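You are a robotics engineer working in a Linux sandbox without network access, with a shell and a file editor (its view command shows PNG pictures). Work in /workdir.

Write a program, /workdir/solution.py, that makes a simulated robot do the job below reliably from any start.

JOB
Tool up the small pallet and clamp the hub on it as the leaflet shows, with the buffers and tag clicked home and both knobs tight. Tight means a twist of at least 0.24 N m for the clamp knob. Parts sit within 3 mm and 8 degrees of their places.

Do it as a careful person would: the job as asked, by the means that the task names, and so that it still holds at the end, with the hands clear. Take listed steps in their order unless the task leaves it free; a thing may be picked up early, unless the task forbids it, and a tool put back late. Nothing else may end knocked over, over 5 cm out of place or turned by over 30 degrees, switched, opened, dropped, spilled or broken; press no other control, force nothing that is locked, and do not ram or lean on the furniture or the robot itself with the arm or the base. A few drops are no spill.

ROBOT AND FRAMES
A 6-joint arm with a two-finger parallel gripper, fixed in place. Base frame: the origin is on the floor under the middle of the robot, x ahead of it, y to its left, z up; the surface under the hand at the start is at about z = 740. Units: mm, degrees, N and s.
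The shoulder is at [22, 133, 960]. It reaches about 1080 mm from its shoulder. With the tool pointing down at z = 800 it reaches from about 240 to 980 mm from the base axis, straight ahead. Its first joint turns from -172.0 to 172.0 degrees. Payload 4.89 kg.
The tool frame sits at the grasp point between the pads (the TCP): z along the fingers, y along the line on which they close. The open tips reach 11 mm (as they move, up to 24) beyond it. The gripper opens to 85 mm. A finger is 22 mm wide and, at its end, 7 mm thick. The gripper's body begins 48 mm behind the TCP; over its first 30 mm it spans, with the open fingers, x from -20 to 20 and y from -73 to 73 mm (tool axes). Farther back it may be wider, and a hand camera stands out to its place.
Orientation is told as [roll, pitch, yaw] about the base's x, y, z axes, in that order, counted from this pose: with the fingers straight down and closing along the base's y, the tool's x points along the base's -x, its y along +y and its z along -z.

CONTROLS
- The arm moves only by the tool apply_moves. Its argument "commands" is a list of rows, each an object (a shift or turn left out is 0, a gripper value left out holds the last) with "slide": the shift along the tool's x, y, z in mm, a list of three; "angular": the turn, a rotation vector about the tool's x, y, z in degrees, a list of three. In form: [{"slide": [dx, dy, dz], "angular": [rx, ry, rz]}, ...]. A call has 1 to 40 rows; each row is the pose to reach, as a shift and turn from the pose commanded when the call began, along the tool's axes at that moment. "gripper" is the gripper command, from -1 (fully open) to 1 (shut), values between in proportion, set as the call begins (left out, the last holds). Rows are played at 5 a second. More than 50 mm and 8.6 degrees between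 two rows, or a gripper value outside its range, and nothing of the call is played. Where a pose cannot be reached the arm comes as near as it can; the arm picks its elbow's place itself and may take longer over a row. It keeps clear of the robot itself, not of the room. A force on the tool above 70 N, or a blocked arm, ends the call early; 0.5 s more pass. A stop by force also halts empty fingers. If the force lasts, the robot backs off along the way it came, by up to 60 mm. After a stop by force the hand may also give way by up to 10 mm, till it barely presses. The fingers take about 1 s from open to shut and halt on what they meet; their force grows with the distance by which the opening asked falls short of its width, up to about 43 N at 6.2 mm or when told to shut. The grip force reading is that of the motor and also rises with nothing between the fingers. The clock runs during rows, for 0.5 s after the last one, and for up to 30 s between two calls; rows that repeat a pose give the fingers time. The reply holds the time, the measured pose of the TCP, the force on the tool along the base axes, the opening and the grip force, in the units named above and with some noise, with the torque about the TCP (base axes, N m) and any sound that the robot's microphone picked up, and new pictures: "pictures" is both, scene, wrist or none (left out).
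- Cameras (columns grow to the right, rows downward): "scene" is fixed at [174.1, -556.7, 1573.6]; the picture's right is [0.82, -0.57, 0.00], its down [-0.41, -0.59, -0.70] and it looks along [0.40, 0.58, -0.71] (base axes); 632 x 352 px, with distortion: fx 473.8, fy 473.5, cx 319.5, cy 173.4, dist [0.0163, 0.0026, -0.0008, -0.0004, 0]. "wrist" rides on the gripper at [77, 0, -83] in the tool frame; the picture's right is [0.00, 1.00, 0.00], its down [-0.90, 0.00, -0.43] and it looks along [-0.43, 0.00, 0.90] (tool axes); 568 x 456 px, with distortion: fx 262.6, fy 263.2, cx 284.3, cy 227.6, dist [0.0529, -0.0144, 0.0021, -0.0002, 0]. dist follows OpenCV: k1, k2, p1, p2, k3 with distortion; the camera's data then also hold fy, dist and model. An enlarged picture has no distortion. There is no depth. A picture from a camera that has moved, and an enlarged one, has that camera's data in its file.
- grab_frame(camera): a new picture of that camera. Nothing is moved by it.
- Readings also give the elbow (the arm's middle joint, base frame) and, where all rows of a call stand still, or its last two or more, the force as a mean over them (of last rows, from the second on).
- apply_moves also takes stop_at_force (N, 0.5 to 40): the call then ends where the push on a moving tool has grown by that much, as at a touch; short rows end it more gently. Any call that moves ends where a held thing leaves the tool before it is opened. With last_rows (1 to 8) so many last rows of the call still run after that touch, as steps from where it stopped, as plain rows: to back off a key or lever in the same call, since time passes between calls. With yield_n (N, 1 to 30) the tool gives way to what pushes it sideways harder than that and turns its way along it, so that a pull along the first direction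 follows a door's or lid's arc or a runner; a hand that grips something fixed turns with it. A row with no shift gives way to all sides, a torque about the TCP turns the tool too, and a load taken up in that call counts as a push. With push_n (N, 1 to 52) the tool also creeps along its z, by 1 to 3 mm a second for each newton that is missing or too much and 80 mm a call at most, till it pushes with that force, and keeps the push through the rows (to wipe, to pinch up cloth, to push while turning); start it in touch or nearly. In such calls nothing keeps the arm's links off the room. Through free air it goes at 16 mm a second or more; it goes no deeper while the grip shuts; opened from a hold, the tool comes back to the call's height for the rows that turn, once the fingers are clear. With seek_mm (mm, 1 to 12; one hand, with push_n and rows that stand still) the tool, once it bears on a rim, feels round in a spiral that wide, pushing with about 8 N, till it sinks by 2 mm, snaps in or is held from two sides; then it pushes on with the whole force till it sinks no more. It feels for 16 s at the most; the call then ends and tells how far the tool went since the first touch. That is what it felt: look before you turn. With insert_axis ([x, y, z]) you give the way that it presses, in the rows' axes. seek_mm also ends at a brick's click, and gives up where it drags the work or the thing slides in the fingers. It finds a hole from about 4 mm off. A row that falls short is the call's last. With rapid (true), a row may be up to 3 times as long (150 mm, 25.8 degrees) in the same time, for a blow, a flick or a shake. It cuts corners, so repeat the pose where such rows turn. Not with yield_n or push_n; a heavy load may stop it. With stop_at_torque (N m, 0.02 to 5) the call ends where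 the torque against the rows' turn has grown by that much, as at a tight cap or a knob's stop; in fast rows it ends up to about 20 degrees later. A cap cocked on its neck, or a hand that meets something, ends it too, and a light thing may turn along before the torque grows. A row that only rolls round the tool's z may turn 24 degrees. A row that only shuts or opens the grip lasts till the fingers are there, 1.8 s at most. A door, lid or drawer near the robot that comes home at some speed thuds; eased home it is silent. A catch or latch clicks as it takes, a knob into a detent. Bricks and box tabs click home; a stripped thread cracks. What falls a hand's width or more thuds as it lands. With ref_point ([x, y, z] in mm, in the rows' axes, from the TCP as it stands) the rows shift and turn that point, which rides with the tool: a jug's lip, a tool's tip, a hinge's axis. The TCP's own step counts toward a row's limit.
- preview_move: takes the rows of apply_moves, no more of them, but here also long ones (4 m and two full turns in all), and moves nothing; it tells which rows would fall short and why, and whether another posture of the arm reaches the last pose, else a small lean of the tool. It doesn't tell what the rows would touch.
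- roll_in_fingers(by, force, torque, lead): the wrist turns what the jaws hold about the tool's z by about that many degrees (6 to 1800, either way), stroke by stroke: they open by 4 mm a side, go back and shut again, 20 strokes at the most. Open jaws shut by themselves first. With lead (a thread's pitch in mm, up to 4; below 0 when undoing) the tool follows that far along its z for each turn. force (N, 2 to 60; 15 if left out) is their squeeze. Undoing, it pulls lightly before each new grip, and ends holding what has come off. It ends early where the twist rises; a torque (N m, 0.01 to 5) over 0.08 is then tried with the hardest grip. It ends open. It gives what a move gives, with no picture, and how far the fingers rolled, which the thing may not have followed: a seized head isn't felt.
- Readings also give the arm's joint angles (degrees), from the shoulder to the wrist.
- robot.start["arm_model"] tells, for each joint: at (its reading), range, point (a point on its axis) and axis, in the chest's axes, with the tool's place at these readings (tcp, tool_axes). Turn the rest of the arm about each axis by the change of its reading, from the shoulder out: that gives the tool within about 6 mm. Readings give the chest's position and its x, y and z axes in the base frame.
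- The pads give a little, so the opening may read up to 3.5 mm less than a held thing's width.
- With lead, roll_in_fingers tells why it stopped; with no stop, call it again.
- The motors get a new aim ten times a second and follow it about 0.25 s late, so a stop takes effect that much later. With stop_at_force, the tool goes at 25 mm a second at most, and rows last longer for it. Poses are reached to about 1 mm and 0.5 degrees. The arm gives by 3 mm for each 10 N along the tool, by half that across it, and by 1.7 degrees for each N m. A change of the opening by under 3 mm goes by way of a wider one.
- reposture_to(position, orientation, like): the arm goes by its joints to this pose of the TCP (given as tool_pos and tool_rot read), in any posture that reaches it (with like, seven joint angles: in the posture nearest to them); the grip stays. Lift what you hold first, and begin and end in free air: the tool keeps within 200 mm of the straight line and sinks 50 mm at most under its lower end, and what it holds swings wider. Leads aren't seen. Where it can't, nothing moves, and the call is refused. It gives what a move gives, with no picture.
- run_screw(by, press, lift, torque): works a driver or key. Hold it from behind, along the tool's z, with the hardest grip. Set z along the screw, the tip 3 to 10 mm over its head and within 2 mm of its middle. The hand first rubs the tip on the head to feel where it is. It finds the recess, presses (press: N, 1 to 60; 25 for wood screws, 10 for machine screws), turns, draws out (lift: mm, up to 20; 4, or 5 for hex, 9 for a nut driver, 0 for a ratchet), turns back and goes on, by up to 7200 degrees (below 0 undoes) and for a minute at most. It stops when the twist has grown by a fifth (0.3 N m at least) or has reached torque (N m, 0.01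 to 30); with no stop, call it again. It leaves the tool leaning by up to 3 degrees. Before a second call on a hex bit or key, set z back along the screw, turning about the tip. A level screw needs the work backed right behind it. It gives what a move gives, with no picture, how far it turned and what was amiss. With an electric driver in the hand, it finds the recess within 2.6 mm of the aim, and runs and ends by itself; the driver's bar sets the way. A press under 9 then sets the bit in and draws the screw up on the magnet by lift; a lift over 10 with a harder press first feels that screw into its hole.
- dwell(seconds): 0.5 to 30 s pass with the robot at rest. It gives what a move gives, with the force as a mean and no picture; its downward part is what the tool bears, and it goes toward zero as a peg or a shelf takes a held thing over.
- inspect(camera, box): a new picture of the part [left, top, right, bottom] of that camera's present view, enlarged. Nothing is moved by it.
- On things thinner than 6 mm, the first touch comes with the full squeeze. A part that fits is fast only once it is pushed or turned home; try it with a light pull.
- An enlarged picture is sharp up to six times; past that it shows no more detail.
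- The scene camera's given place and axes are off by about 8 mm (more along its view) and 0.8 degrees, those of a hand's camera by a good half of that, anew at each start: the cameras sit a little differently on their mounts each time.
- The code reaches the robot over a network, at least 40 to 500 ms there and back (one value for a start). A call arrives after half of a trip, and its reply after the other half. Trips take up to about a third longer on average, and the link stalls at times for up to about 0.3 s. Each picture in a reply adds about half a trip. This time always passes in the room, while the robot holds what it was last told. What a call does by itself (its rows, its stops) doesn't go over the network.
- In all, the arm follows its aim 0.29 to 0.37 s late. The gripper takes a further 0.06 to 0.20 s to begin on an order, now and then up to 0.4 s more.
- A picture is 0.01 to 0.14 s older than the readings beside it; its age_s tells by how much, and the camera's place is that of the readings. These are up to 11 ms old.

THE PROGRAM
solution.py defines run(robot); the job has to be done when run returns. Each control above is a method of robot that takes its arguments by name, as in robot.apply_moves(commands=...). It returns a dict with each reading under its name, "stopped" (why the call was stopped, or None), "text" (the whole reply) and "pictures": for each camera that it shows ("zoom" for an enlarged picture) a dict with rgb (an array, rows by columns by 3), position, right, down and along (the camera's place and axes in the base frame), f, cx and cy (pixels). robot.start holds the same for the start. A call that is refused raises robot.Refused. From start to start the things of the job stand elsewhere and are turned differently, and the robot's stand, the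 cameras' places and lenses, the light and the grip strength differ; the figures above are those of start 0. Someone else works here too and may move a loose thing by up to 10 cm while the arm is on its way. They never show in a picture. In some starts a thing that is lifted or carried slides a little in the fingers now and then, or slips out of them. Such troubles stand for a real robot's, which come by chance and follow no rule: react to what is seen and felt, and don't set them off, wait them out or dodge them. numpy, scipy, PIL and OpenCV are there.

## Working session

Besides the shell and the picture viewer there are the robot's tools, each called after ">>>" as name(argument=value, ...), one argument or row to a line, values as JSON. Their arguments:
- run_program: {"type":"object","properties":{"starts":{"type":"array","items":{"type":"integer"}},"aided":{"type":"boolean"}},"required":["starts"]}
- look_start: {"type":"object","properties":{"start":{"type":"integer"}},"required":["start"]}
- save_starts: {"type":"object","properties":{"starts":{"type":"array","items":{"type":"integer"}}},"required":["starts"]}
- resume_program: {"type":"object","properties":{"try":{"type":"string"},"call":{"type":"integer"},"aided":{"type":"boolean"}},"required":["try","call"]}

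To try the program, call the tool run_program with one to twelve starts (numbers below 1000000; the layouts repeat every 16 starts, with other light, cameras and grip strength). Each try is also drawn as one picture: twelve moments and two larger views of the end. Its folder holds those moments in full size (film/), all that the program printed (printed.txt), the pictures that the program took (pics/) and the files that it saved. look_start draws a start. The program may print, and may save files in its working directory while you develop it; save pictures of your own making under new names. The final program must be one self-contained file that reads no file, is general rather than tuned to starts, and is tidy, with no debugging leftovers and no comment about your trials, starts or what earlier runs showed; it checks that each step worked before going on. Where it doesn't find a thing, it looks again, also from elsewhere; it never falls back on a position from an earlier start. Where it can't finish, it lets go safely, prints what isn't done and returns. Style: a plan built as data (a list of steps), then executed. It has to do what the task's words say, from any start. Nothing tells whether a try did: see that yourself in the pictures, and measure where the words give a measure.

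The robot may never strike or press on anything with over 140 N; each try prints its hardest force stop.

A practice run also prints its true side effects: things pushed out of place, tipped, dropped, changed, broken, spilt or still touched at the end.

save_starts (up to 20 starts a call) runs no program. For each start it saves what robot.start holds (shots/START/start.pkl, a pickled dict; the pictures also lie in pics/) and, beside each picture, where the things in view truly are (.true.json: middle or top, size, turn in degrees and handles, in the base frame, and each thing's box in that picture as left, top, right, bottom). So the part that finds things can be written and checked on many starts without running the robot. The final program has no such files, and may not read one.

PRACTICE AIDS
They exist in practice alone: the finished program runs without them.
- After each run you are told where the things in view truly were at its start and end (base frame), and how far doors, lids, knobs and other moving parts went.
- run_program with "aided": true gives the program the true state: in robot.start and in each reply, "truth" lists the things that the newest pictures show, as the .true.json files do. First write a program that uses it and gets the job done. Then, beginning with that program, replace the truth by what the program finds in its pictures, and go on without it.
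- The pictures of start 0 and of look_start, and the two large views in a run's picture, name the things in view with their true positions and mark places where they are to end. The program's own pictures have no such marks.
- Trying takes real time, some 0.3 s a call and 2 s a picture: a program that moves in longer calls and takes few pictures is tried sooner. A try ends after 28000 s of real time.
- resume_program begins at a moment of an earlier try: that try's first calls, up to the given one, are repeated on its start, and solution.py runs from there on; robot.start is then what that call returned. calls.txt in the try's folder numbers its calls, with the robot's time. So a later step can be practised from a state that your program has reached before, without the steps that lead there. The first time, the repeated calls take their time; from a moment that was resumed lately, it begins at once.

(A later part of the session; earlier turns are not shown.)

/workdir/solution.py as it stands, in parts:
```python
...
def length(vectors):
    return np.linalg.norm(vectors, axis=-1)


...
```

```bash
cd /workdir && cat src/30_arm.py src/90_plan.py
```

```text
# ---------------------------------------------------------------- the arm

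POINTING_DOWN = np.diag([-1.0, 1.0, -1.0])


def tool_rotation(yaw, tilt=0.0, roll=0.0):
    """A positive tilt lowers the camera, a negative one raises it."""
    return turn(z=yaw) @ turn(y=-tilt) @ turn(x=roll) @ POINTING_DOWN


class Arm:
    """Moves the robot, and keeps track of the pose that it was last told."""

    def __init__(self, robot):
        self.robot = robot
        self.reply = robot.start
        self.sounds = []
        self.forget_aim()
        model = robot.start["arm_model"]
        points, axes = np.array(model["point"]), np.array(model["axis"])
        self.shoulder = points[0] + robot.start["chest position"]
        self.offset = (points[6] - points[0]) @ axes[1]
        self.upper_arm = length(np.cross(points[3] - points[1], axes[1]))
        self.forearm = length(np.cross(points[4] - points[3], axes[1]))
        self.wrist = abs((points[6] - points[5]) @ axes[5])
        self.hand = (model["tcp"] - points[5]) @ axes[6]
        self.roll_limit = min(np.abs(model["range"][6])) - 3

    @property
    def tool(self):
        roll, pitch, yaw = self.reply["tool_rot"]
        return pose(self.reply["tool_pos"], tool_rotation(yaw, -pitch, roll))

    @property
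    def opening(self):
        return self.reply["opening"]

    def bearing(self, point):
        return heading(point - self.shoulder)

    def radius(self, point):
        return length((point - self.shoulder)[..., :2])

    def around(self, radius, bearing, z):
        return np.r_[self.shoulder[:2] + radius * compass(1, bearing)[0, :2], z]

    def posture(self, tool):
        """The last joint's angle and balls that cover the links, or None out of reach."""
        along = tool[:3, 2]
        head = tool[:3, 3] - self.hand * along
        if self.radius(head) < 290:
            return None
        swing = self.bearing(head) - np.degrees(np.arcsin(self.offset / self.radius(head)))
        ahead, side = compass(4, swing)[:2]
        outward = unit(np.cross(along, side))
        wrist = head - self.wrist * outward - self.offset * side
        span = length(wrist - self.shoulder)
        roll = heading([-outward @ tool[:3, 0], outward @ tool[:3, 1]])
        if (not 200 < span < self.upper_arm + self.forearm - 4 or abs(along @ side) > 0.93
                or abs(roll) > self.roll_limit or (wrist - self.shoulder) @ ahead < 130):
            return None
        line = unit(wrist - self.shoulder)
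        foot = (self.upper_arm ** 2 - self.forearm ** 2 + span ** 2) / (2 * span)
        elbow = (self.shoulder + foot * line
                 + np.sqrt(self.upper_arm ** 2 - foot ** 2) * np.cross(line, side))
        centres = np.vstack([np.linspace(wrist, elbow, 10),
                             np.linspace(wrist - 25 * side, wrist + self.offset * side, 6),
                             np.linspace(head - (self.wrist + 25) * outward, head, 5),
                             np.linspace(head - 25 * along, head + 100 * along, 5)])
        return roll, np.c_[centres, np.full(len(centres), 47.0)]

    def sweep(self, start, end):
        """Poses from start to end, round the base, that keep the wrist off its stops."""
        def coordinates(tool):
            roll, pitch, yaw = Rotation.from_matrix(
                tool[:3, :3] @ POINTING_DOWN).as_euler("xyz", degrees=True)
            at, posture = tool[:3, 3], self.posture(tool)
            joint = posture[0] if posture else self.reply["joint angles"][-1]
            spin = wrap(yaw - self.bearing(at) + joint) - joint
            return np.array([self.radius(at), self.bearing(at), at[2], spin, -pitch, roll])

        first, last = coordinates(start), coordinates(end)
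        count = 2 + int(np.max(np.abs(last - first) / [15, 1.5, 15, 8, 5, 5]))
        return [pose(self.around(radius, bearing, z), tool_rotation(bearing + spin, tilt, roll))
                for radius, bearing, z, spin, tilt, roll in np.linspace(first, last, count)[1:]]

    def follow(self, path, pace=36.0, **options):
        """Goes through the poses at up to pace mm a row; tells why it stopped, if it did."""
        path = [self.aim] + list(path)
        legs = [inverse(a) @ b for a, b in zip(path, path[1:])]
        ends = np.cumsum([0] + [max(length(leg[:3, 3]) / pace, length(rotvec(leg)) / 7.5, 1e-6)
                                for leg in legs])
        easing = [gap / pace for gap in (0.0, 2.5, 11.0, 28.0)
                  if gap / pace < min(1, ends[-1] / 2)]
        cruise = np.linspace(easing[-1], ends[-1] - easing[-1],
                             2 + int(ends[-1] - 2 * easing[-1]))[1:-1]
        rows = []
        for moment in np.r_[easing[1:], cruise, ends[-1] - easing[::-1]]:
            leg = min(np.searchsorted(ends, moment), len(legs)) - 1
            share = (moment - ends[leg]) / (ends[leg + 1] - ends[leg])
            rows.append(path[leg] @ pose(share * legs[leg][:3, 3],
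                                         turn(*share * rotvec(legs[leg]))))
        while rows:
            steps = [inverse(self.aim) @ row for row in rows[:40]]
            count = next((i for i, step in enumerate(steps) if length(rotvec(step)) > 150), 40)
            commands = [{"slide": step[:3, 3].tolist(), "angular": rotvec(step).tolist()}
                        for step in steps[:count]]
            self.call("apply_moves", commands=commands, **options)
            if self.reply["stopped"]:
                self.forget_aim()
                return self.reply["stopped"]
            spread = np.eye(6)
            spread[:3, 3:] = np.radians(np.cross((rows[:count][-1] - self.aim)[:3, 3], np.eye(3)))
            self.doubt = spread @ self.doubt @ spread.T + np.diag(np.repeat([0.04, 0.01], 3) ** 2)
            self.aim, rows = rows[:count][-1], rows[count:]
        return self.correct_aim(turned=length(rotvec(inverse(path[0]) @ path[-1])) > 1)

    def forget_aim(self):
        self.aim, self.doubt = self.tool, np.diag(np.repeat([1.0, 0.4], 3) ** 2)

    def correct_aim(self, turned):
        """Filters the scatter of single moves out of what is known of the commanded pose."""
        miss = np.r_[(self.tool - self.aim)[:3, 3], rotvec(self.tool @ inverse(self.aim))]
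        if length(miss[:3]) > 4 + 3 * np.sqrt(np.trace(self.doubt[:3, :3])) or length(miss[3:]) > 2:
            self.forget_aim()
            return "the pose was not reached"
        scatter = np.diag(np.repeat([0.4, 0.25 if turned else 2.0], 3) ** 2)
        gain = self.doubt @ np.linalg.inv(self.doubt + scatter)
        change = gain @ miss
        self.aim = pose(self.aim[:3, 3] + change[:3], turn(*change[3:]) @ self.aim[:3, :3])
        self.doubt = self.doubt - gain @ self.doubt
        return None

    def go(self, path, pace=36.0, **options):
        stopped = self.follow(path, pace, **options)
        if stopped:
            raise Setback(f"a move ended early ({stopped})")

    def grip(self, width):
        command = float(np.clip(1 - width / 42.5, -1, 1))
        self.call("apply_moves", commands=[{}], gripper=command)

    def call(self, control, **arguments):
        try:
            self.reply = getattr(self.robot, control)(**arguments)
        except self.robot.Refused as refusal:
            raise Setback(f"the robot refused a move ({refusal})") from refusal
        if self.reply.get("heard"):
            self.sounds.append(str(self.reply["heard"]))
        return self.reply["stopped"]


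# ---------------------------------------------------------------- the plan

PLAN = (
    [Step("click", BUFFER, hole, -9, 9) for hole in CORNER_HOLES]
    + [Step("click", TAG, TAG_HOLE, -8, 8),
       Step("set", INDEX_PIN, INDEX_HOLE, -9, 9),
       Step("set", CENTRE_PIN, CENTRE_HOLE, -9, 9)]
    + [Step("set", REST_PAD, hole, -9, 9) for hole in PAD_HOLES]
    + [Step("set", HEEL_POST, hole, -9, 9) for hole in POST_HOLES]
    + [Step("set", HUB, CENTRE_HOLE, 16, 21)]
    + [Step("set", STRAP, (71 * side, 0), 28, 21, yaw=90 - 90 * side) for side in (-1, 1)]
    + [Step("screw", KNOB, stud, 40, 9) for stud in STUDS]
    + [Step("tighten", KNOB, stud, 40, 9) for stud in STUDS])


def persist(action, tries):
    """Repeats the action until it tells of success; tells whether it did."""
    for _ in range(tries):
        try:
            if action():
                return True
        except Setback as setback:
            print(f"Setback: {setback}.")
    return False


def run(robot):
    bench = Bench(robot, [step.part for step in PLAN if step.action != "tighten"])
    fitter = Fitter(bench)
    to_do = list(PLAN)
    if persist(lambda: bench.survey() or bench.loose, 3):
        for step in PLAN:
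            fitter.begin(step)
            if not persist(lambda: fitter.attempt(step), 24):
                break
            to_do.remove(step)
    persist(fitter.withdraw, 3)
    for step in to_do:
        print(f"Not done: {step.action} the {step.part.name} at {step.at} on the pallet.")
    if not to_do:
        print("The pallet is tooled up, and the hub is clamped.")
```

```bash
cd /workdir && ls runs | tail -30 && ls runs/037_start560085 && sed -n 425,565p runs/037_start560085/calls.txt | cut -c1-200
```

```text
038_start560102
038_start560119
038_start560136
038_start560153
038_start560170
039_start560187
039_start560204
039_start560221
039_start560238
039_start560255
041_start560204
041_start816000
041_start816017
041_start816034
041_start816051
041_start816068
042_start816051
043_start816051
044_start816051
045_start816051
046_start816051
047_start816051
048_start816051
049_start816051
050_start816051
051_start816051
052_start816051
053_start560085
054_start560085
055_start560085
calls.txt
film
film.png
pics
printed.txt
solution.py
425 860.9 s apply_moves
426 863.4 s apply_moves
427 934.3 s roll_in_fingers
428 1001.5 s roll_in_fingers
429 1038.6 s roll_in_fingers
430 1040.2 s apply_moves
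431 1042.7 s apply_moves
432 1044.7 s apply_moves
433 1046.6 s apply_moves
434 1046.9 s inspect
435 1048.9 s apply_moves
436 1052.1 s apply_moves
437 1052.4 s inspect
438 1054.6 s apply_moves
439 1057.0 s apply_moves
440 1057.2 s inspect
441 1062.2 s apply_moves
442 1064.3 s apply_moves
443 1064.6 s inspect
444 1066.8 s apply_moves
445 1071.4 s apply_moves
446 1071.7 s inspect
447 1074.1 s apply_moves
448 1077.6 s apply_moves
449 1079.2 s apply_moves
450 1081.7 s apply_moves
451 1083.4 s apply_moves
452 1085.8 s apply_moves
453 1086.0 s inspect
454 1088.0 s apply_moves
455 1090.4 s apply_moves
456 1090.6 s inspect
457 1095.2 s apply_moves
458 1096.9 s apply_moves
459 1097.2 s inspect
460 1099.1 s apply_moves
461 1104.3 s apply_moves
462 1104.6 s inspect
463 1107.3 s apply_moves
464 1107.6 s inspect
465 1108.3 s inspect
466 1110.8 s apply_moves
467 1113.4 s apply_moves
468 1180.0 s roll_in_fingers
469 1248.1 s roll_in_fingers
470 1286.5 s roll_in_fingers
471 1287.8 s apply_moves
472 1290.4 s apply_moves
473 1292.3 s apply_moves
474 1294.0 s apply_moves
475 1294.3 s inspect
476 1297.5 s apply_moves
477 1298.7 s apply_moves
478 1298.9 s inspect
479 1301.4 s apply_moves
480 1306.6 s apply_moves
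481 1309.9 s apply_moves
482 1311.4 s apply_moves
483 1311.7 s inspect
484 1313.0 s apply_moves
485 1314.1 s apply_moves
486 1315.2 s apply_moves
487 1316.4 s apply_moves
488 1317.5 s apply_moves
489 1318.7 s apply_moves
490 1319.8 s apply_moves
491 1320.9 s apply_moves
492 1322.1 s apply_moves
493 1323.2 s apply_moves
494 1324.4 s apply_moves
495 1325.6 s apply_moves
496 1326.7 s apply_moves
497 1327.9 s apply_moves
498 1329.0 s apply_moves
499 1330.2 s apply_moves
500 1331.3 s apply_moves
501 1332.5 s apply_moves
502 1333.6 s apply_moves
503 1334.7 s apply_moves
504 1335.8 s apply_moves
505 1337.0 s apply_moves
506 1338.1 s apply_moves
507 1339.2 s apply_moves
508 1340.3 s apply_moves
509 1341.4 s apply_moves
510 1342.5 s apply_moves
511 1343.7 s apply_moves
512 1344.8 s apply_moves
513 1346.1 s apply_moves
514 1347.2 s apply_moves
515 1348.3 s apply_moves
516 1349.5 s apply_moves
517 1350.6 s apply_moves
518 1351.9 s apply_moves
519 1353.0 s apply_moves
520 1355.0 s apply_moves
521 1356.3 s apply_moves
522 1357.4 s apply_moves
523 1358.5 s apply_moves
524 1359.7 s apply_moves
525 1360.8 s apply_moves
526 1361.9 s apply_moves
527 1363.0 s apply_moves
528 1365.0 s apply_moves
529 1366.2 s apply_moves
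530 1367.3 s apply_moves
531 1368.4 s apply_moves
532 1369.6 s apply_moves
533 1370.7 s apply_moves
534 1371.8 s apply_moves
535 1373.4 s apply_moves
536 1375.9 s apply_moves
537 1377.8 s apply_moves
538 1379.6 s apply_moves
539 1379.8 s inspect
540 1383.0 s apply_moves
541 1384.2 s apply_moves
542 1384.4 s inspect
543 1386.8 s apply_moves
544 1390.7 s apply_moves
545 1394.1 s apply_moves
546 1396.2 s apply_moves
547 1396.5 s inspect
548 1397.8 s apply_moves
549 1399.0 s apply_moves
550 1400.1 s apply_moves
551 1401.2 s apply_moves
552 1402.4 s apply_moves
553 1403.5 s apply_moves
554 1404.6 s apply_moves
555 1405.9 s apply_moves
556 1407.0 s apply_moves
557 1408.1 s apply_moves
558 1409.2 s apply_moves
559 1410.8 s apply_moves
560 1413.3 s apply_moves
561 1415.3 s apply_moves
562 1417.2 s apply_moves
563 1417.5 s inspect
564 1420.8 s apply_moves
```

```bash
cd /workdir && cat dev/hooks.py && cat build.sh resume.sh && cat /tmp/x_sync.py
```

```text
# DEV HOOKS
import time as _time, traceback as _tb, pickle as _pk
np.set_printoptions(suppress=True,linewidth=200,precision=2)
_S={'n':0,'pic':0}
def _fp(T): return f"{T[:3,3].round(1)} lean{lean(T):.1f} yaw{heading(T[:3,0]):.1f}"
def _ft(T): return f"{T[:3,3].round(2)} ax{np.degrees(T[:2,2]).round(1)} yaw{heading(T[:3,0]):.1f}"
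def _wrap(cls,name,after=None,before=None):
    f=getattr(cls,name) if cls else globals()[name]
    def g(*a,**k):
        pre=before(*a,**k) if before else None
        r=f(*a,**k)
        if after: after(r,pre,*a,**k)
        return r
    setattr(cls,name,g) if cls else globals().__setitem__(name,g)
class _R:
    def __init__(s,r): s.r=r; s.start=r.start; s.Refused=r.Refused
    def __getattr__(s,n):
        def g(**k):
            r=getattr(s.r,n)(**k); _S['n']+=1
            if n=='inspect': _S['pic']+=1; print(f"      #{_S['n']} pic{_S['pic']}")
            elif 'tool_pos' in r:
                ex={a:b for a,b in r.items() if a in('heard','fingers rolled','strokes','the tool went since the first touch')}
                print(f"      #{_S['n']} t{r['clock']} {n[:5]} {len(k.get('commands',[]))}",{a:(round(b,2) if isinstance(b,float) else b) for a,b in k.items() if a!='commands'},r['tool_pos'],r['tool_rot'],'F',r['wrist_force'],'Mz',r['moment'][2],'o',r['opening'],(r['stopped'] or '')[:110],ex or '')
            return r
        return g
_wrap(None,'calibrate',lambda r,p,*a:print('  calib',r[0],_fp(r[1]),round(r[2],3)))
_wrap(None,'find_pallet',lambda r,p,*a:print('  find_pallet',round(r[0],2),_fp(r[1])))
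_wrap(None,'find_leaflet',lambda r,p,*a:print('  leaflet',round(r[0],2),_fp(r[1])))
def _m(r,p,*a,**k):
    import sys
    f=sys._getframe(2); 
    while f.f_code.co_name.startswith('<'): f=f.f_back
    if f.f_code.co_name in('track_pallet',): print('     match',f.f_code.co_name,round(r[0],2),(r[1]-a[2])[:3,3])
_wrap(None,'match',_m); _wrap(None,'match_turned',_m)
_wrap(Bench,'take_stock',lambda r,p,s,*a,**k:print('  stock','; '.join(f"{x.part.name} {x.score:.2f} {x.middle.round(0)}"+(f" LEAN{lean(x.frame):.0f}" if lean(x.frame)>1 else '') for x in s.loose if x not in p)),lambda s,*a,**k:list(s.loose))
_wrap(Bench,'track_pallet',lambda r,p,s,*a:print('    pallet',_fp(s.pallet)))
_wrap(Fitter,'choose_grip',lambda r,p,s,st,sg:print('    grasp',Rotation.from_matrix(r.tool[:3,:3]@POINTING_DOWN).as_euler('xyz',degrees=True)[:0:-1].round()*[1,-1],'r',round(s.arm.radius(sg.middle)),('MAKESHIFT w%.0f %s'%(r.width,(r.tips-sg.middle).round())) if r.makeshift else ''))
_wrap(Fitter,'look_in_hand',lambda r,p,s,*a:print('    inhand 0',_ft(r),'exp',_ft(s.bench.held.frame)))
def _lk(r,p,*a,**k):
    import sys
    n=sys._getframe(2).f_code.co_name
    if n in('pick','locate','examine'): print('     match',n,'likeness',round(r[0],2),_fp(r[1]))
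_wrap(None,'likeness',_lk); _wrap(None,'recognise',_lk)
def _mt(r,p,*a,**k): _S.setdefault('mt',[]).append(round(float(r[0]),2))
_wrap(None,'match_turned',_mt)
_wrap(Fitter,'examine',lambda r,p,s,st:print('    examine',None if r is None else (r-st.place)[:3,3].round(1),max(_S['mt'])),lambda *a:_S.update(mt=[]))
_wrap(Fitter,'reseat',None,lambda *a:print('  reseat'))
_wrap(Fitter,'lower',lambda r,p,s,h,*a,**k:print('    lower left',round(r,2),'xy',(s.arm.tool-h)[:2,3],s.arm.sounds))
_wrap(Fitter,'attempt',None,lambda s,st:print(f"== {st.part.name} {st.at} call {_S['n']} t{s.arm.reply['clock']} cpu{_time.process_time():.0f}"))
import io as _io, zlib as _z, base64 as _b64
def _names():
    N={}
    for k,v in list(globals().items()):
        if isinstance(v,Part): N[k]=v; N[k+'.shape']=v.shape
        elif isinstance(v,Shape): N[k]=v
    for i,st in enumerate(PLAN): N[f'PLAN{i}']=st
    return N
def _dump(f,st):
    ids={id(v):k for k,v in _names().items()}; ids[id(f.arm.robot)]='robot'
    class P(_pk.Pickler):
        def persistent_id(s,o):
            if isinstance(o,type) and globals().get(o.__name__) is o and o.__name__ in('Fitter','Bench','Arm','Sighting','View','Grip'): return 'cls:'+o.__name__
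            if isinstance(o,np.ndarray) and o.ndim==3 and o.dtype==np.uint8: return 'img:%d,%d'%o.shape[:2]
            return ids.get(id(o))
    b=_io.BytesIO(); P(b).dump((f,PLAN.index(st),_S['n'])); open(f"state_{_S['n']}.bin",'wb').write(_z.compress(b.getvalue()))
def _load(text,robot):
    N=_names(); N['robot']=robot
    class U(_pk.Unpickler):
        def persistent_load(s,k):
            return globals()[k[4:]] if k[:4]=='cls:' else np.zeros((*map(int,k[4:].split(',')),3),np.uint8) if k[:4]=='img:' else N[k]
    f,i,_S['n']=U(_io.BytesIO(_z.decompress(_b64.b64decode(text)))).load(); return f,i
_wrap(Fitter,'attempt',None,_dump)
_wrap(Fitter,'insert',None,_dump)
_wrap(Fitter,'set_down',None,lambda s,*a:print('  set_down',_ft(s.bench.held.frame)))
_run=run
def run(robot):
    t=_time.time()
    try: _run(_R(robot))
    except Exception: print('CRASH',_tb.format_exc())
    print('\n'*3+' '*2600+f"calls {_S['n']} pics {_S['pic']} cpu {_time.process_time():.0f} real {_time.time()-t:.0f}")
#!/bin/bash
cd /workdir; cat src/*.py > solution.py
if [ "$1" != final ]; then cat dev/hooks.py $@ >> solution.py; fi
python3 -c "import solution"
#!/bin/bash
# resume.sh TRY CALL [extra files]: builds a solution.py that goes on from a saved state
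cd /workdir; t=$1; c=$2; shift; shift
python3 - <<PY > /tmp/state.py
import base64
print("_STATE='%s'"%base64.b64encode(open('runs/$t/state_$c.bin','rb').read()).decode())
print('''
def _go(f,i):
    for step in PLAN[i:]:
        if step is not PLAN[i]: f.begin(step)
        if not persist(lambda: f.attempt(step), 12): print("NOT DONE",step.part.name); return
    print("ALL DONE")
def _run(robot): _go(*_load(_STATE,robot))
''')
PY
./build.sh /tmp/state.py $@

def _run(robot):
    f,i=_load(_STATE,robot); f.arm.reply=robot.start; f.arm.forget_aim(); _go(f,i); f.withdraw()
```

```bash
cd /workdir && cat > /tmp/x_knob2.py <<'E'


def run(robot):
    at = (709, 236)
    def near():
        for t in robot.inspect(camera="wrist", box=[234, 130, 334, 330]).get("truth") or []:
            if t["name"] == "clamp knob" and length(np.subtract(t["centre"][:2], robot.start["tool_pos"][:2])) < 10: return t["yaw"], t["centre"]
    print(robot.start.get("tool_pos"), robot.start.get("tool_rot"))
    r = robot.dwell(seconds=1); robot.start.update(tool_pos=r["tool_pos"]); print(r["text"]); print(near())
    for i in range(70):
        r = robot.apply_moves(commands=[{"angular": [0, 0, 1.5]}])
        print(i, r["tool_rot"][2], r["moment"], r["wrist_force"], r["opening"], r["grasp_force"], near()[0] if i % 3 == 2 else "", r.get("heard") or "")
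    print([robot.dwell(seconds=0.5)["moment"][2] for _ in range(20)])
    print(robot.dwell(seconds=3)["text"])
E
./build.sh final && cat /tmp/x_knob2.py >> solution.py
```

```text
(no output)
```

>>> resume_program(
  try="037_start560085",
  call=483,
  aided=true,
)

```text
start 560085: the program crashed; ended at 1318 s after 6 calls; force stops 0; side effects: pt knob2 is still touched; picture: runs/056_start560085/film.png
truly, at the start (base frame, mm): small pallet middle [710.0, 300.0, 773.0], turned -90.0 degrees; rest pad middle [479.0, 332.0, 752.0], turned 178.0 degrees; rest pad middle [554.0, 280.0, 752.0], turned -71.0 degrees; rest pad middle [651.0, 476.0, 752.0], turned -130.0 degrees; centre pin middle [803.0, 487.0, 763.0], turned 77.0 degrees; index pin middle [489.0, 297.0, 758.0], turned -21.0 degrees; heel post middle [506.0, 80.0, 762.0], turned -146.0 degrees; strap clamp middle [448.0, 532.0, 746.0], turned -72.0 degrees; heel post middle [930.0, 63.0, 762.0], turned -61.0 degrees; strap clamp middle [500.0, 167.0, 746.0], turned -41.0 degrees; flanged hub middle [835.0, 706.0, 756.0], turned -83.0 degrees; corner buffer middle [720.0, -161.0, 753.0], turned -152.0 degrees; corner buffer middle [559.0, 347.0, 753.0], turned 4.0 degrees; corner buffer middle [516.0, -31.0, 753.0], turned -177.0 degrees; corner buffer middle [833.0, 244.0, 753.0], turned -60.0 degrees; data tag middle [765.0, 131.0, 750.0], turned -142.0 degrees
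truly, at the end (base frame, mm): small pallet middle [709.0, 300.0, 773.0], turned -90.0 degrees; centre pin middle [709.0, 300.0, 769.0], turned 66.0 degrees; index pin middle [674.0, 300.0, 764.0], turned -90.0 degrees; strap clamp middle [709.0, 230.0, 789.0], turned -91.0 degrees; heel post middle [709.0, 397.0, 768.0], turned 60.0 degrees; strap clamp middle [709.0, 372.0, 789.0], turned 91.0 degrees; flanged hub middle [709.0, 300.0, 787.0], turned 0.0 degrees; corner buffer middle [777.0, 406.0, 760.0], turned -92.0 degrees; corner buffer middle [777.0, 194.0, 760.0], turned -26.0 degrees; corner buffer middle [641.0, 406.0, 760.0], turned 19.0 degrees; data tag middle [643.0, 356.0, 759.0], turned 17.0 degrees; clamp knob middle [709.0, 236.0, 808.0], turned 98.0 degrees; clamp knob middle [709.0, 364.0, 808.0], turned 159.0 degrees; pin board middle [700.0, 590.0, 749.0], turned -90.0 degrees; pallet leaflet middle [963.0, 304.0, 873.0], turned -90.0 degrees; buffer board middle [700.0, 10.0, 749.0], turned -90.0 degrees
[708.2, 363.2, 834.7] [0.1, -0.1, 54.4]
clock: 1313.6
tool_pos: [708.1, 363.2, 834.7]
tool_rot: [0.1, -0.1, 54.4]
wrist_force: [2.5, -1.7, 0.7]
mean force: [1.97, -1.19, 0.38]
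moment: [-0.1, -0.17, 0.06]
opening: 32.8
grasp_force: 21.4
joint angles: [18.9, 43.0, 0.0, 76.6, 119.6, 89.9, -35.6]
elbow: [332.6, 102.6, 1270.7]
chest position: [-0.0, 0.0, 960.1]
chest axes: [[1.0, 0.0, 0.0], [0.0, 1.0, 0.0], [0.0, 0.0, 1.0]]
None
0 53.3 [0.02, 0.11, 0.25] [2.2, -2.7, 0.2] 33.0 20.7  
1 51.7 [-0.03, -0.06, 0.32] [4.8, -2.0, 0.8] 33.0 21.2  
Traceback (most recent call last):
  File "solution.py", line 1853, in run
    print(i, r["tool_rot"][2], r["moment"], r["wrist_force"], r["opening"], r["grasp_force"], near()[0] if i % 3 == 2 else "", r.get("heard") or "")
                                                                                              ~~~~~~^^^
TypeError: 'NoneType' object is not subscriptable
```

```bash
cd /workdir && cat > /tmp/x_knob2.py <<'E'


def run(robot):
    def near():
        for t in robot.inspect(camera="wrist", box=[269, 262, 299, 292]).get("truth") or []:
            if t["name"] == "clamp knob" and length(np.subtract(t["centre"][:2], robot.start["tool_pos"][:2])) < 10: return t["yaw"], t["centre"]
        return None, None
    r = robot.dwell(seconds=1); robot.start.update(tool_pos=r["tool_pos"]); print(near())
    for i in range(60):
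        r = robot.apply_moves(commands=[{"angular": [0, 0, 1.5]}])
        print(i, r["tool_rot"][2], r["moment"][2], r["wrist_force"][:2], r["opening"], near()[0] if i % 3 == 2 else "", r.get("heard") or "")
    print([robot.dwell(seconds=0.5)["moment"][2] for _ in range(20)])
E
./build.sh final && cat /tmp/x_knob2.py >> solution.py
```

```text
(no output)
```

>>> resume_program(
  try="037_start560085",
  call=483,
  aided=true,
)

```text
start 560085: the program ran to its end; ended at 1418 s after 102 calls; force stops 0; side effects: pt knob2 is still touched; picture: runs/057_start560085/film.png
truly, at the start (base frame, mm): small pallet middle [710.0, 300.0, 773.0], turned -90.0 degrees; rest pad middle [479.0, 332.0, 752.0], turned 178.0 degrees; rest pad middle [554.0, 280.0, 752.0], turned -71.0 degrees; rest pad middle [651.0, 476.0, 752.0], turned -130.0 degrees; centre pin middle [803.0, 487.0, 763.0], turned 77.0 degrees; index pin middle [489.0, 297.0, 758.0], turned -21.0 degrees; heel post middle [506.0, 80.0, 762.0], turned -146.0 degrees; strap clamp middle [448.0, 532.0, 746.0], turned -72.0 degrees; heel post middle [930.0, 63.0, 762.0], turned -61.0 degrees; strap clamp middle [500.0, 167.0, 746.0], turned -41.0 degrees; flanged hub middle [835.0, 706.0, 756.0], turned -83.0 degrees; corner buffer middle [720.0, -161.0, 753.0], turned -152.0 degrees; corner buffer middle [559.0, 347.0, 753.0], turned 4.0 degrees; corner buffer middle [516.0, -31.0, 753.0], turned -177.0 degrees; corner buffer middle [833.0, 244.0, 753.0], turned -60.0 degrees; data tag middle [765.0, 131.0, 750.0], turned -142.0 degrees
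truly, at the end (base frame, mm): small pallet middle [709.0, 300.0, 773.0], turned -90.0 degrees; rest pad middle [691.0, 331.0, 758.0], turned -90.0 degrees; centre pin middle [709.0, 300.0, 769.0], turned 66.0 degrees; index pin middle [674.0, 300.0, 764.0], turned -90.0 degrees; heel post middle [708.0, 204.0, 768.0], turned 144.0 degrees; strap clamp middle [709.0, 230.0, 789.0], turned -91.0 degrees; heel post middle [709.0, 397.0, 768.0], turned 62.0 degrees; strap clamp middle [709.0, 372.0, 789.0], turned 92.0 degrees; flanged hub middle [710.0, 299.0, 787.0], turned -1.0 degrees; corner buffer middle [777.0, 406.0, 760.0], turned -92.0 degrees; corner buffer middle [641.0, 194.0, 760.0], turned 104.0 degrees; corner buffer middle [641.0, 406.0, 760.0], turned 19.0 degrees; data tag middle [643.0, 356.0, 759.0], turned 17.0 degrees; clamp knob middle [709.0, 236.0, 808.0], turned 98.0 degrees; clamp knob middle [709.0, 364.0, 808.0], turned 155.0 degrees; pin board middle [700.0, 590.0, 749.0], turned -90.0 degrees
(160.0, [709.0, 364.0, 808.0])
0 53.4 0.21 [0.2, -2.3] 33.2  
1 51.6 0.19 [2.5, -2.9] 33.2  
2 50.4 0.36 [4.0, -1.3] 33.2 160.0 
3 48.6 0.17 [3.2, -2.7] 33.9  
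4 47.2 0.12 [-0.5, 0.6] 33.9  
5 45.8 0.19 [-1.4, 1.0] 33.9 159.0 
6 44.0 0.18 [4.1, 0.7] 33.9  
7 42.8 0.16 [3.6, 0.5] 34.0  
8 41.1 0.2 [0.9, 1.3] 34.0 159.0 
9 39.6 0.2 [2.3, 1.9] 34.0  
10 38.1 0.11 [0.5, 0.7] 34.0  
11 36.6 0.11 [0.1, 0.1] 34.0 158.0 
12 35.1 0.08 [-0.6, -1.0] 34.0  
13 33.7 0.15 [-0.2, -1.5] 34.0  
14 32.0 0.15 [-0.4, -0.1] 33.5 158.0 
15 30.5 0.13 [0.2, 0.3] 33.5  
16 28.9 0.09 [0.6, 0.5] 33.5  
17 27.3 0.02 [1.1, 0.1] 33.2 158.0 
18 25.6 0.07 [0.7, -0.5] 33.2  
19 24.6 0.23 [0.7, -0.7] 32.7  
20 23.3 0.26 [0.1, 0.5] 32.7 158.0 
21 21.6 0.21 [0.5, -0.7] 32.7  
22 20.4 0.24 [0.1, 0.7] 33.2  
23 18.6 0.22 [-0.9, 0.2] 33.2 157.0 
24 17.3 0.19 [-0.5, -0.4] 33.2  
25 15.6 0.25 [-0.6, 0.7] 33.3  
26 14.4 0.25 [-0.2, 0.6] 33.3 157.0 
27 12.4 0.22 [2.0, -1.0] 33.3  
28 11.1 0.22 [0.3, -1.3] 34.0  
29 9.8 0.17 [0.6, -0.8] 34.0 156.0 
30 8.2 0.18 [1.9, 0.7] 34.0  
31 6.7 0.16 [-1.0, -0.3] 34.0  
32 5.2 0.14 [0.9, 0.7] 34.0 156.0 
33 3.5 0.09 [-0.9, -0.8] 34.0  
34 2.1 0.17 [0.6, 0.1] 34.0  
35 0.7 0.17 [-0.4, 0.8] 33.6 156.0 
36 -1.1 0.12 [2.8, 1.4] 33.6  
37 -2.4 0.11 [-1.4, -1.0] 33.6  
38 -4.2 0.02 [-3.6, 0.7] 33.2 156.0 
39 -5.9 0.04 [-1.8, 1.1] 33.2  
40 -6.9 0.15 [0.6, -0.4] 33.2  
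41 -8.3 0.23 [0.0, 0.3] 32.6 156.0 
42 -9.9 0.31 [0.1, -0.2] 32.6  
43 -11.1 0.39 [-0.7, -0.5] 32.6  
44 -13.1 0.12 [-0.1, -2.1] 33.1 155.0 
45 -14.1 0.33 [-0.6, 0.3] 33.1  
46 -15.7 0.38 [-0.3, -0.7] 33.8  
47 -17.3 0.29 [-1.0, -0.6] 33.8 155.0 
48 -18.9 0.31 [-1.2, 0.3] 33.8  
49 -20.4 0.31 [0.1, -0.6] 33.8  
50 -21.8 0.28 [0.3, -0.3] 34.0 154.0 
51 -23.2 0.21 [0.5, -0.5] 34.0  
52 -25.0 0.22 [0.6, -0.2] 34.0  
53 -26.4 0.21 [0.2, -0.2] 34.0 154.0 
54 -28.0 0.14 [-0.4, 1.6] 34.0  
55 -29.3 0.13 [1.5, 0.7] 34.0  
56 -30.8 0.12 [2.5, 1.3] 34.0 154.0 
57 -32.4 0.14 [-0.8, 2.6] 33.5  
58 -34.0 0.11 [0.1, 3.0] 33.5  
59 -35.6 0.05 [-0.5, 2.6] 33.5 154.0 
[-0.03, -0.1, 0.06, -0.08, -0.14, -0.02, -0.08, -0.07, -0.12, -0.07, -0.12, -0.1, -0.1, -0.05, -0.05, -0.05, -0.05, -0.04, -0.06, -0.05]
```

```bash
cd /workdir && cat > /tmp/x_knob2.py <<'E'


def run(robot):
    def near():
        for t in robot.inspect(camera="wrist", box=[269, 262, 299, 292]).get("truth") or []:
            if t["name"] == "clamp knob" and length(np.subtract(t["centre"][:2], robot.start["tool_pos"][:2])) < 10: return t["yaw"], t["centre"]
        return None, None
    def show(n, r): print(n, r["tool_pos"], r["tool_rot"][2], r["moment"][2], r["opening"], r["grasp_force"], r["stopped"], r.get("fingers rolled"), r.get("heard") or "", near())
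    r = robot.dwell(seconds=1); robot.start.update(tool_pos=r["tool_pos"]); show("start", r)
    show("dwell", robot.dwell(seconds=3))
    show("shut again", robot.apply_moves(commands=[{}] * 5, gripper=1))
    r = robot.roll_in_fingers(by=90, force=60, torque=0.29, lead=1.25); show("roll .29", r); print(r["text"][-400:])
    show("shut", robot.apply_moves(commands=[{}] * 5, gripper=1))
    for t in (0.35, 0.4, 0.5, 0.6):
        r = robot.roll_in_fingers(by=180, force=60, torque=t, lead=1.25); show(f"roll {t}", r)
    show("shut", robot.apply_moves(commands=[{}] * 5, gripper=1))
E
./build.sh final && cat /tmp/x_knob2.py >> solution.py; grep -rn "grasp_force" runs/*/printed.txt | head -8 | cut -c1-250
```

```text
runs/004_start0/printed.txt:8:grasp_force: 0.1
runs/004_start0/printed.txt:14:dict_keys(['stopped', 'text', 'clock', 'tool_pos', 'tool_rot', 'wrist_force', 'moment', 'opening', 'grasp_force', 'joint angles', 'elbow', "joints allow a turn about the tool's z of", 'chest position', 'chest axes', 'pi
runs/007_start0/printed.txt:90:grasp_force: 43.1
runs/007_start0/printed.txt:106:grasp_force: 0.1
runs/007_start0/printed.txt:122:grasp_force: 0.2
runs/046_start816051/printed.txt:21:grasp_force: 42.7
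runs/056_start560085/printed.txt:9:grasp_force: 21.4
runs/056_start560085/printed.txt:23:    print(i, r["tool_rot"][2], r["moment"], r["wrist_force"], r["opening"], r["grasp_force"], near()[0] if i % 3 == 2 else "", r.get("heard") or "")
```

>>> resume_program(
  try="037_start560085",
  call=483,
  aided=true,
)

```text
start 560085: the program ran to its end; ended at 1443 s after 20 calls; force stops 0; side effects: pt knob2 is still touched; picture: runs/058_start560085/film.png
truly, at the start (base frame, mm): small pallet middle [710.0, 300.0, 773.0], turned -90.0 degrees; rest pad middle [479.0, 332.0, 752.0], turned 178.0 degrees; rest pad middle [554.0, 280.0, 752.0], turned -71.0 degrees; rest pad middle [651.0, 476.0, 752.0], turned -130.0 degrees; centre pin middle [803.0, 487.0, 763.0], turned 77.0 degrees; index pin middle [489.0, 297.0, 758.0], turned -21.0 degrees; heel post middle [506.0, 80.0, 762.0], turned -146.0 degrees; strap clamp middle [448.0, 532.0, 746.0], turned -72.0 degrees; heel post middle [930.0, 63.0, 762.0], turned -61.0 degrees; strap clamp middle [500.0, 167.0, 746.0], turned -41.0 degrees; flanged hub middle [835.0, 706.0, 756.0], turned -83.0 degrees; corner buffer middle [720.0, -161.0, 753.0], turned -152.0 degrees; corner buffer middle [559.0, 347.0, 753.0], turned 4.0 degrees; corner buffer middle [516.0, -31.0, 753.0], turned -177.0 degrees; corner buffer middle [833.0, 244.0, 753.0], turned -60.0 degrees; data tag middle [765.0, 131.0, 750.0], turned -142.0 degrees
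truly, at the end (base frame, mm): small pallet middle [709.0, 300.0, 773.0], turned -90.0 degrees; index pin middle [674.0, 300.0, 764.0], turned -90.0 degrees; heel post middle [709.0, 397.0, 768.0], turned 61.0 degrees; strap clamp middle [709.0, 372.0, 789.0], turned 92.0 degrees; flanged hub middle [710.0, 300.0, 787.0], turned 0.0 degrees; corner buffer middle [777.0, 406.0, 760.0], turned -92.0 degrees; corner buffer middle [776.0, 194.0, 760.0], turned -26.0 degrees; corner buffer middle [640.0, 194.0, 760.0], turned 104.0 degrees; corner buffer middle [641.0, 406.0, 760.0], turned 19.0 degrees; data tag middle [643.0, 356.0, 759.0], turned 17.0 degrees; clamp knob middle [709.0, 236.0, 808.0], turned 98.0 degrees; clamp knob middle [709.0, 364.0, 808.0], turned 155.0 degrees; pin board middle [700.0, 590.0, 749.0], turned -90.0 degrees; pallet leaflet middle [963.0, 304.0, 873.0], turned -90.0 degrees; buffer board middle [700.0, 10.0, 749.0], turned -90.0 degrees; post board middle [805.0, 0.0, 749.0], turned -90.0 degrees
start [708.1, 363.4, 834.8] 54.4 0.06 32.9 20.5 None None  (160.0, [709.0, 364.0, 808.0])
dwell [708.1, 363.4, 834.7] 54.4 0.04 32.9 20.7 None None  (160.0, [709.0, 364.0, 808.0])
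shut again [708.1, 363.4, 834.8] 54.4 0.1 32.9 20.5 None None  (160.0, [709.0, 364.0, 808.0])
roll .29 [707.7, 362.7, 834.6] 53.4 0.0 49.2 0.0 the twist at the wrist rose to the torque asked for 0.0  (160.0, [709.0, 364.0, 808.0])
]
wrist_force: [-0.3, 0.1, -0.8]
mean force: [0.14, 0.15, -0.09]
moment: [0.01, 0.05, 0.0]
opening: 49.2
grasp_force: 0.0
joint angles: [18.9, 43.0, 0.0, 76.7, 119.7, 90.0, -34.6]
elbow: [334.2, 102.3, 1270.7]
chest position: [-0.0, 0.0, 960.1]
chest axes: [[1.0, 0.0, 0.0], [0.0, 1.0, 0.0], [0.0, 0.0, 1.0]]
fingers rolled: 0.0
strokes: 2
stopped: the twist at the wrist rose to the torque asked for
shut [707.7, 362.8, 834.7] 53.5 0.02 33.3 21.1 None None  (160.0, [709.0, 364.0, 808.0])
roll 0.35 [709.4, 365.4, 834.5] -126.3 -0.01 49.3 0.0 None 180.0  (159.0, [709.0, 364.0, 808.0])
roll 0.4 [708.8, 364.1, 834.6] -126.2 0.02 49.3 0.0 None 180.0  (157.0, [709.0, 364.0, 808.0])
roll 0.5 [708.6, 363.9, 834.5] -125.5 -0.02 49.7 0.0 None 180.0  (156.0, [709.0, 364.0, 808.0])
roll 0.6 [708.5, 363.8, 834.5] -124.8 -0.02 49.7 0.0 None 180.0  (155.0, [709.0, 364.0, 808.0])
shut [708.6, 363.8, 834.6] -124.8 -0.06 33.8 21.1 None None  (155.0, [709.0, 364.0, 808.0])
```

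```bash
cd /workdir && grep -H "twist" runs/03[2-9]*/printed.txt runs/041*/printed.txt | awk '{print substr($1,6,16), $(NF-2)}' | paste - - | awk '{print $1,$2,$4}' | paste - - - - ; cat > /tmp/x_knob2.py <<'E'


def run(robot):
    def near():
        for t in robot.inspect(camera="wrist", box=[269, 262, 299, 292]).get("truth") or []:
            if t["name"] == "clamp knob" and length(np.subtract(t["centre"][:2], robot.start["tool_pos"][:2])) < 10: return t["yaw"], t["centre"]
        return None, None
    def show(n, r): print(n, r["tool_pos"], r["tool_rot"][2], r["moment"][2], r["opening"], r["grasp_force"], r["stopped"], r.get("fingers rolled"), r.get("heard") or "", near())
    r = robot.dwell(seconds=1); robot.start.update(tool_pos=r["tool_pos"]); show("start", r)
    for sign, n in ((-1, 30), (1, 36)):
        for i in range(n):
            r = robot.apply_moves(commands=[{"angular": [0, 0, sign * 3]}])
            print(r["tool_rot"][2], r["moment"][2], r["opening"], near()[0] if i % 3 == 2 else "", end=" | " if i % 3 < 2 else "\n")
E
./build.sh final && cat /tmp/x_knob2.py >> solution.py
```

```text
032_start268404/ 0.34 0.42	032_start415217/ 0.49 0.44	032_start640000/ 0.45 0.41	032_start731203/ 0.46 0.41
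032_start771510/ 0.47 0.44	032_start93682/p 0.48 0.44	033_start160807/ 0.42 0.42	033_start224009/ 0.41 0.41
033_start500005/ 0.42 0.41	033_start712010/ 0.44 0.41	033_start880008/ 0.41 0.41	034_start344014/ 0.46 0.42
034_start456012/ 0.45 0.41	034_start96011/p 0.44 0.44	034_start992015/ 0.44 0.41	036_start608013/ 307.0, 0.42
036_start608013/ 0.42 0.42	037_start560000/ 0.41 0.36	037_start560017/ 0.43 0.36	037_start560034/ 0.45 0.44
037_start560051/ 0.43 0.44	037_start560068/ 0.41 0.34	037_start560085/ 0.36 0.43	038_start560102/ 0.44 0.43
038_start560119/ 0.41 0.42	038_start560136/ 0.41 0.47	038_start560153/ 0.41 0.45	038_start560170/ 0.41 0.47
039_start560187/ 0.41 0.44	039_start560204/ 0.41 0.44	039_start560221/ 0.41 0.41	039_start560238/ 0.41 0.47
039_start560255/ 0.43 0.41	041_start560204/ 0.42 0.41	041_start816000/ 0.41 0.43	041_start816017/ 0.41 0.54
041_start816034/ 0.44 0.43	041_start816051/ 0.41 0.43	041_start816068/ 0.40 	
```

>>> resume_program(
  try="037_start560085",
  call=483,
  aided=true,
)

```text
start 560085: the program ran to its end; ended at 1401 s after 90 calls; force stops 0; side effects: pt knob2 is still touched; picture: runs/059_start560085/film.png
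truly, at the start (base frame, mm): small pallet middle [710.0, 300.0, 773.0], turned -90.0 degrees; rest pad middle [479.0, 332.0, 752.0], turned 178.0 degrees; rest pad middle [554.0, 280.0, 752.0], turned -71.0 degrees; rest pad middle [651.0, 476.0, 752.0], turned -130.0 degrees; centre pin middle [803.0, 487.0, 763.0], turned 77.0 degrees; index pin middle [489.0, 297.0, 758.0], turned -21.0 degrees; heel post middle [506.0, 80.0, 762.0], turned -146.0 degrees; strap clamp middle [448.0, 532.0, 746.0], turned -72.0 degrees; heel post middle [930.0, 63.0, 762.0], turned -61.0 degrees; strap clamp middle [500.0, 167.0, 746.0], turned -41.0 degrees; flanged hub middle [835.0, 706.0, 756.0], turned -83.0 degrees; corner buffer middle [720.0, -161.0, 753.0], turned -152.0 degrees; corner buffer middle [559.0, 347.0, 753.0], turned 4.0 degrees; corner buffer middle [516.0, -31.0, 753.0], turned -177.0 degrees; corner buffer middle [833.0, 244.0, 753.0], turned -60.0 degrees; data tag middle [765.0, 131.0, 750.0], turned -142.0 degrees
truly, at the end (base frame, mm): small pallet middle [708.0, 300.0, 773.0], turned -90.0 degrees; centre pin middle [709.0, 300.0, 769.0], turned 66.0 degrees; index pin middle [674.0, 300.0, 764.0], turned -90.0 degrees; heel post middle [708.0, 204.0, 768.0], turned 144.0 degrees; strap clamp middle [709.0, 230.0, 789.0], turned -91.0 degrees; heel post middle [709.0, 397.0, 768.0], turned 60.0 degrees; strap clamp middle [709.0, 372.0, 789.0], turned 91.0 degrees; flanged hub middle [709.0, 300.0, 787.0], turned 0.0 degrees; corner buffer middle [776.0, 406.0, 760.0], turned -92.0 degrees; corner buffer middle [777.0, 194.0, 760.0], turned -26.0 degrees; corner buffer middle [640.0, 406.0, 760.0], turned 19.0 degrees; data tag middle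 [642.0, 356.0, 759.0], turned 18.0 degrees; clamp knob middle [708.0, 236.0, 808.0], turned 98.0 degrees; clamp knob middle [708.0, 364.0, 808.0], turned 162.0 degrees; pin board middle [700.0, 590.0, 749.0], turned -90.0 degrees; pallet leaflet middle [963.0, 304.0, 873.0], turned -90.0 degrees
start [708.1, 363.4, 834.8] 54.4 0.06 32.9 20.5 None None  (160.0, [709.0, 364.0, 808.0])
56.4 -0.29 32.9  | 59.5 -0.35 33.3  | 62.6 -0.31 33.7 162.0
65.4 -0.28 33.7  | 68.7 -0.27 34.1  | 71.7 -0.26 34.1 163.0
74.7 -0.21 34.1  | 77.8 -0.12 34.1  | 80.9 -0.1 33.6 164.0
84.2 -0.04 33.2  | 86.7 -0.16 33.2  | 89.5 -0.31 32.6 164.0
92.6 -0.39 33.3  | 95.6 -0.36 33.7  | 98.8 -0.28 33.7 166.0
101.6 -0.25 33.7  | 104.4 -0.23 33.7  | 107.8 -0.2 33.7 167.0
110.8 -0.16 33.7  | 113.9 -0.11 33.7  | 117.0 -0.09 33.7 167.0
120.2 -0.04 33.2  | 122.8 -0.19 32.8  | 125.3 -0.39 32.8 169.0
128.3 -0.39 33.4  | 131.4 -0.39 33.9  | 134.8 -0.26 33.9 172.0
137.7 -0.21 34.0  | 140.7 -0.17 34.0  | 143.8 -0.18 34.0 173.0
141.8 0.2 34.0  | 138.7 0.17 34.0  | 135.6 0.11 33.6 173.0
132.4 0.07 33.3  | 129.5 0.11 33.3  | 126.8 0.33 32.6 172.0
123.7 0.24 33.0  | 120.8 0.14 33.0  | 117.8 0.3 33.5 169.0
114.4 0.15 33.5  | 111.5 0.13 34.0  | 108.6 0.17 34.0 168.0
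105.4 0.11 34.0  | 102.4 0.14 33.5  | 99.3 0.01 33.5 167.0
96.2 0.06 32.9  | 93.6 0.26 32.4  | 90.9 0.3 32.4 167.0
87.6 0.29 33.1  | 84.8 0.23 33.4  | 81.5 0.19 33.4 165.0
78.6 0.18 34.3  | 75.7 0.1 34.3  | 72.4 0.16 34.3 165.0
69.4 0.12 33.6  | 66.5 0.11 33.6  | 63.1 -0.06 33.1 165.0
60.6 0.17 32.7  | 58.0 0.26 32.7  | 54.6 0.26 33.2 164.0
51.5 0.22 34.0  | 48.6 0.13 34.0  | 45.5 0.14 33.8 163.0
42.3 0.13 33.8  | 39.2 -0.04 33.8  | 36.3 0.05 33.7 162.0
```

```bash
cd /workdir && cat > /tmp/x_knob2.py <<'E'


def run(robot):
    def near():
        for t in robot.inspect(camera="wrist", box=[269, 262, 299, 292]).get("truth") or []:
            if t["name"] == "clamp knob" and length(np.subtract(t["centre"][:2], robot.start["tool_pos"][:2])) < 10: return t["yaw"], t["centre"]
        return None, None
    def show(n, r): print(n, r["tool_pos"], r["tool_rot"][2], r["moment"][2], r["opening"], r["grasp_force"], r["stopped"], r.get("fingers rolled"), r.get("heard") or "", near())
    r = robot.dwell(seconds=1); robot.start.update(tool_pos=r["tool_pos"]); show("start", r)
    for i in range(4):
        r = robot.roll_in_fingers(by=1800, force=25, torque=0.07, lead=1.25); show("roll", r)
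        if r["stopped"] and i >= 2: break
    show("back", robot.roll_in_fingers(by=-60, force=25, lead=-1.25))
    robot.apply_moves(commands=[{"angular": [0, 0, -20 * k]} for k in (1, 2, 3)])
    show("shut", robot.apply_moves(commands=[{}] * 5, gripper=1))
    for i in range(54):
        r = robot.apply_moves(commands=[{"angular": [0, 0, 3]}])
        print(r["tool_rot"][2], r["moment"][2], r["opening"], near()[0] if i % 3 == 2 else "", end=" | " if i % 3 < 2 else "\n")
    show("roll .29", robot.roll_in_fingers(by=1800, force=25, torque=0.29, lead=1.25))
E
./build.sh final && cat /tmp/x_knob2.py >> solution.py
```

```text
(no output)
```

>>> resume_program(
  try="037_start560085",
  call=426,
  aided=true,
)

```text
start 560085: the program ran to its end; ended at 1131 s after 87 calls; force stops 0; side effects: none; picture: runs/060_start560085/film.png
truly, at the start (base frame, mm): small pallet middle [710.0, 300.0, 773.0], turned -90.0 degrees; rest pad middle [479.0, 332.0, 752.0], turned 178.0 degrees; rest pad middle [554.0, 280.0, 752.0], turned -71.0 degrees; rest pad middle [651.0, 476.0, 752.0], turned -130.0 degrees; centre pin middle [803.0, 487.0, 763.0], turned 77.0 degrees; index pin middle [489.0, 297.0, 758.0], turned -21.0 degrees; heel post middle [506.0, 80.0, 762.0], turned -146.0 degrees; strap clamp middle [448.0, 532.0, 746.0], turned -72.0 degrees; heel post middle [930.0, 63.0, 762.0], turned -61.0 degrees; strap clamp middle [500.0, 167.0, 746.0], turned -41.0 degrees; flanged hub middle [835.0, 706.0, 756.0], turned -83.0 degrees; corner buffer middle [720.0, -161.0, 753.0], turned -152.0 degrees; corner buffer middle [559.0, 347.0, 753.0], turned 4.0 degrees; corner buffer middle [516.0, -31.0, 753.0], turned -177.0 degrees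; corner buffer middle [833.0, 244.0, 753.0], turned -60.0 degrees; data tag middle [765.0, 131.0, 750.0], turned -142.0 degrees
truly, at the end (base frame, mm): small pallet middle [709.0, 300.0, 773.0], turned -90.0 degrees; rest pad middle [691.0, 331.0, 758.0], turned -90.0 degrees; centre pin middle [710.0, 300.0, 769.0], turned 67.0 degrees; strap clamp middle [710.0, 229.0, 792.0], turned -91.0 degrees; heel post middle [709.0, 397.0, 768.0], turned 60.0 degrees; strap clamp middle [710.0, 372.0, 789.0], turned 91.0 degrees; flanged hub middle [710.0, 301.0, 789.0], turned -1.0 degrees; corner buffer middle [777.0, 407.0, 760.0], turned -92.0 degrees; corner buffer middle [777.0, 195.0, 760.0], turned -26.0 degrees; corner buffer middle [641.0, 406.0, 760.0], turned 19.0 degrees; data tag middle [643.0, 356.0, 759.0], turned 18.0 degrees; clamp knob middle [819.0, 547.0, 753.0], turned -116.0 degrees; clamp knob middle [709.0, 364.0, 808.0], turned 145.0 degrees; pin board middle [700.0, 590.0, 749.0], turned -90.0 degrees; pallet leaflet middle [963.0, 304.0, 873.0], turned -90.0 degrees; buffer board middle [700.0, 10.0, 749.0], turned -90.0 degrees
start [709.0, 364.9, 840.9] 90.0 0.02 32.9 20.5 None None  (None, None)
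roll [709.0, 364.0, 838.0] -129.8 0.03 50.4 0.1 None 940.0  (None, None)
roll [707.8, 364.3, 835.8] -129.4 0.03 50.4 0.0 None 900.0  (None, None)
roll [708.7, 364.6, 834.6] -35.3 -0.01 50.4 0.1 the twist at the wrist rose to the torque asked for 305.0  (None, None)
back [708.7, 364.6, 834.8] 24.4 0.02 50.4 0.1 None -60.0  (None, None)
shut [708.8, 365.1, 836.0] 84.4 0.04 32.8 21.0 None None  (None, None)
81.6 0.04 32.8  | 78.4 0.02 32.8  | 75.7 0.02 32.8 None
72.6 0.06 32.8  | 69.4 0.03 32.8  | 66.7 0.06 32.8 None
63.6 0.04 32.8  | 60.3 0.04 32.8  | 57.8 0.06 32.8 None
54.5 0.04 32.8  | 51.7 0.05 32.8  | 48.6 0.01 32.8 None
45.5 0.04 32.8  | 42.8 0.06 32.8  | 39.7 0.05 32.8 None
36.6 0.05 32.8  | 33.6 0.07 32.8  | 30.8 0.06 32.8 None
27.7 0.04 32.8  | 24.6 0.07 32.8  | 21.7 0.08 32.8 None
18.6 0.13 32.8  | 15.9 0.11 32.8  | 12.8 0.14 32.8 None
9.8 0.12 32.8  | 6.5 0.12 32.8  | 3.8 0.15 32.8 None
0.8 0.13 32.8  | -2.0 0.14 32.8  | -5.1 0.16 32.8 None
-8.3 0.17 32.8  | -11.2 0.19 32.8  | -14.0 0.19 32.8 None
-17.1 0.19 32.8  | -19.9 0.16 32.8  | -23.2 0.23 32.8 None
-26.0 0.28 32.8  | -28.9 0.29 32.8  | -32.0 0.3 32.8 None
-34.7 0.33 32.8  | -37.8 0.37 32.8  | -40.9 0.35 33.4 None
-43.5 0.4 33.4  | -47.0 0.33 33.4  | -49.7 0.3 33.9 None
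-53.0 0.28 33.9  | -55.9 0.25 34.0  | -59.2 0.2 34.0 None
-62.3 0.24 34.0  | -65.3 0.18 34.0  | -68.4 0.07 33.7 None
-71.4 0.04 33.0  | -74.1 0.13 33.0  | -77.0 0.36 32.9 None
roll .29 [708.8, 364.2, 835.0] -81.6 -0.01 49.0 0.0 the twist at the wrist rose to the torque asked for 0.0  (None, None)
```

```bash
cd /workdir && ./build.sh final && cmp solution.py /tmp/final_e.py && awk 'length>100' solution.py | wc -l && tail -5 solution.py
```

```text
0
    persist(fitter.withdraw, 3)
    for step in to_do:
        print(f"Not done: {step.action} the {step.part.name} at {step.at} on the pallet.")
    if not to_do:
        print("The pallet is tooled up, and the hub is clamped.")
```

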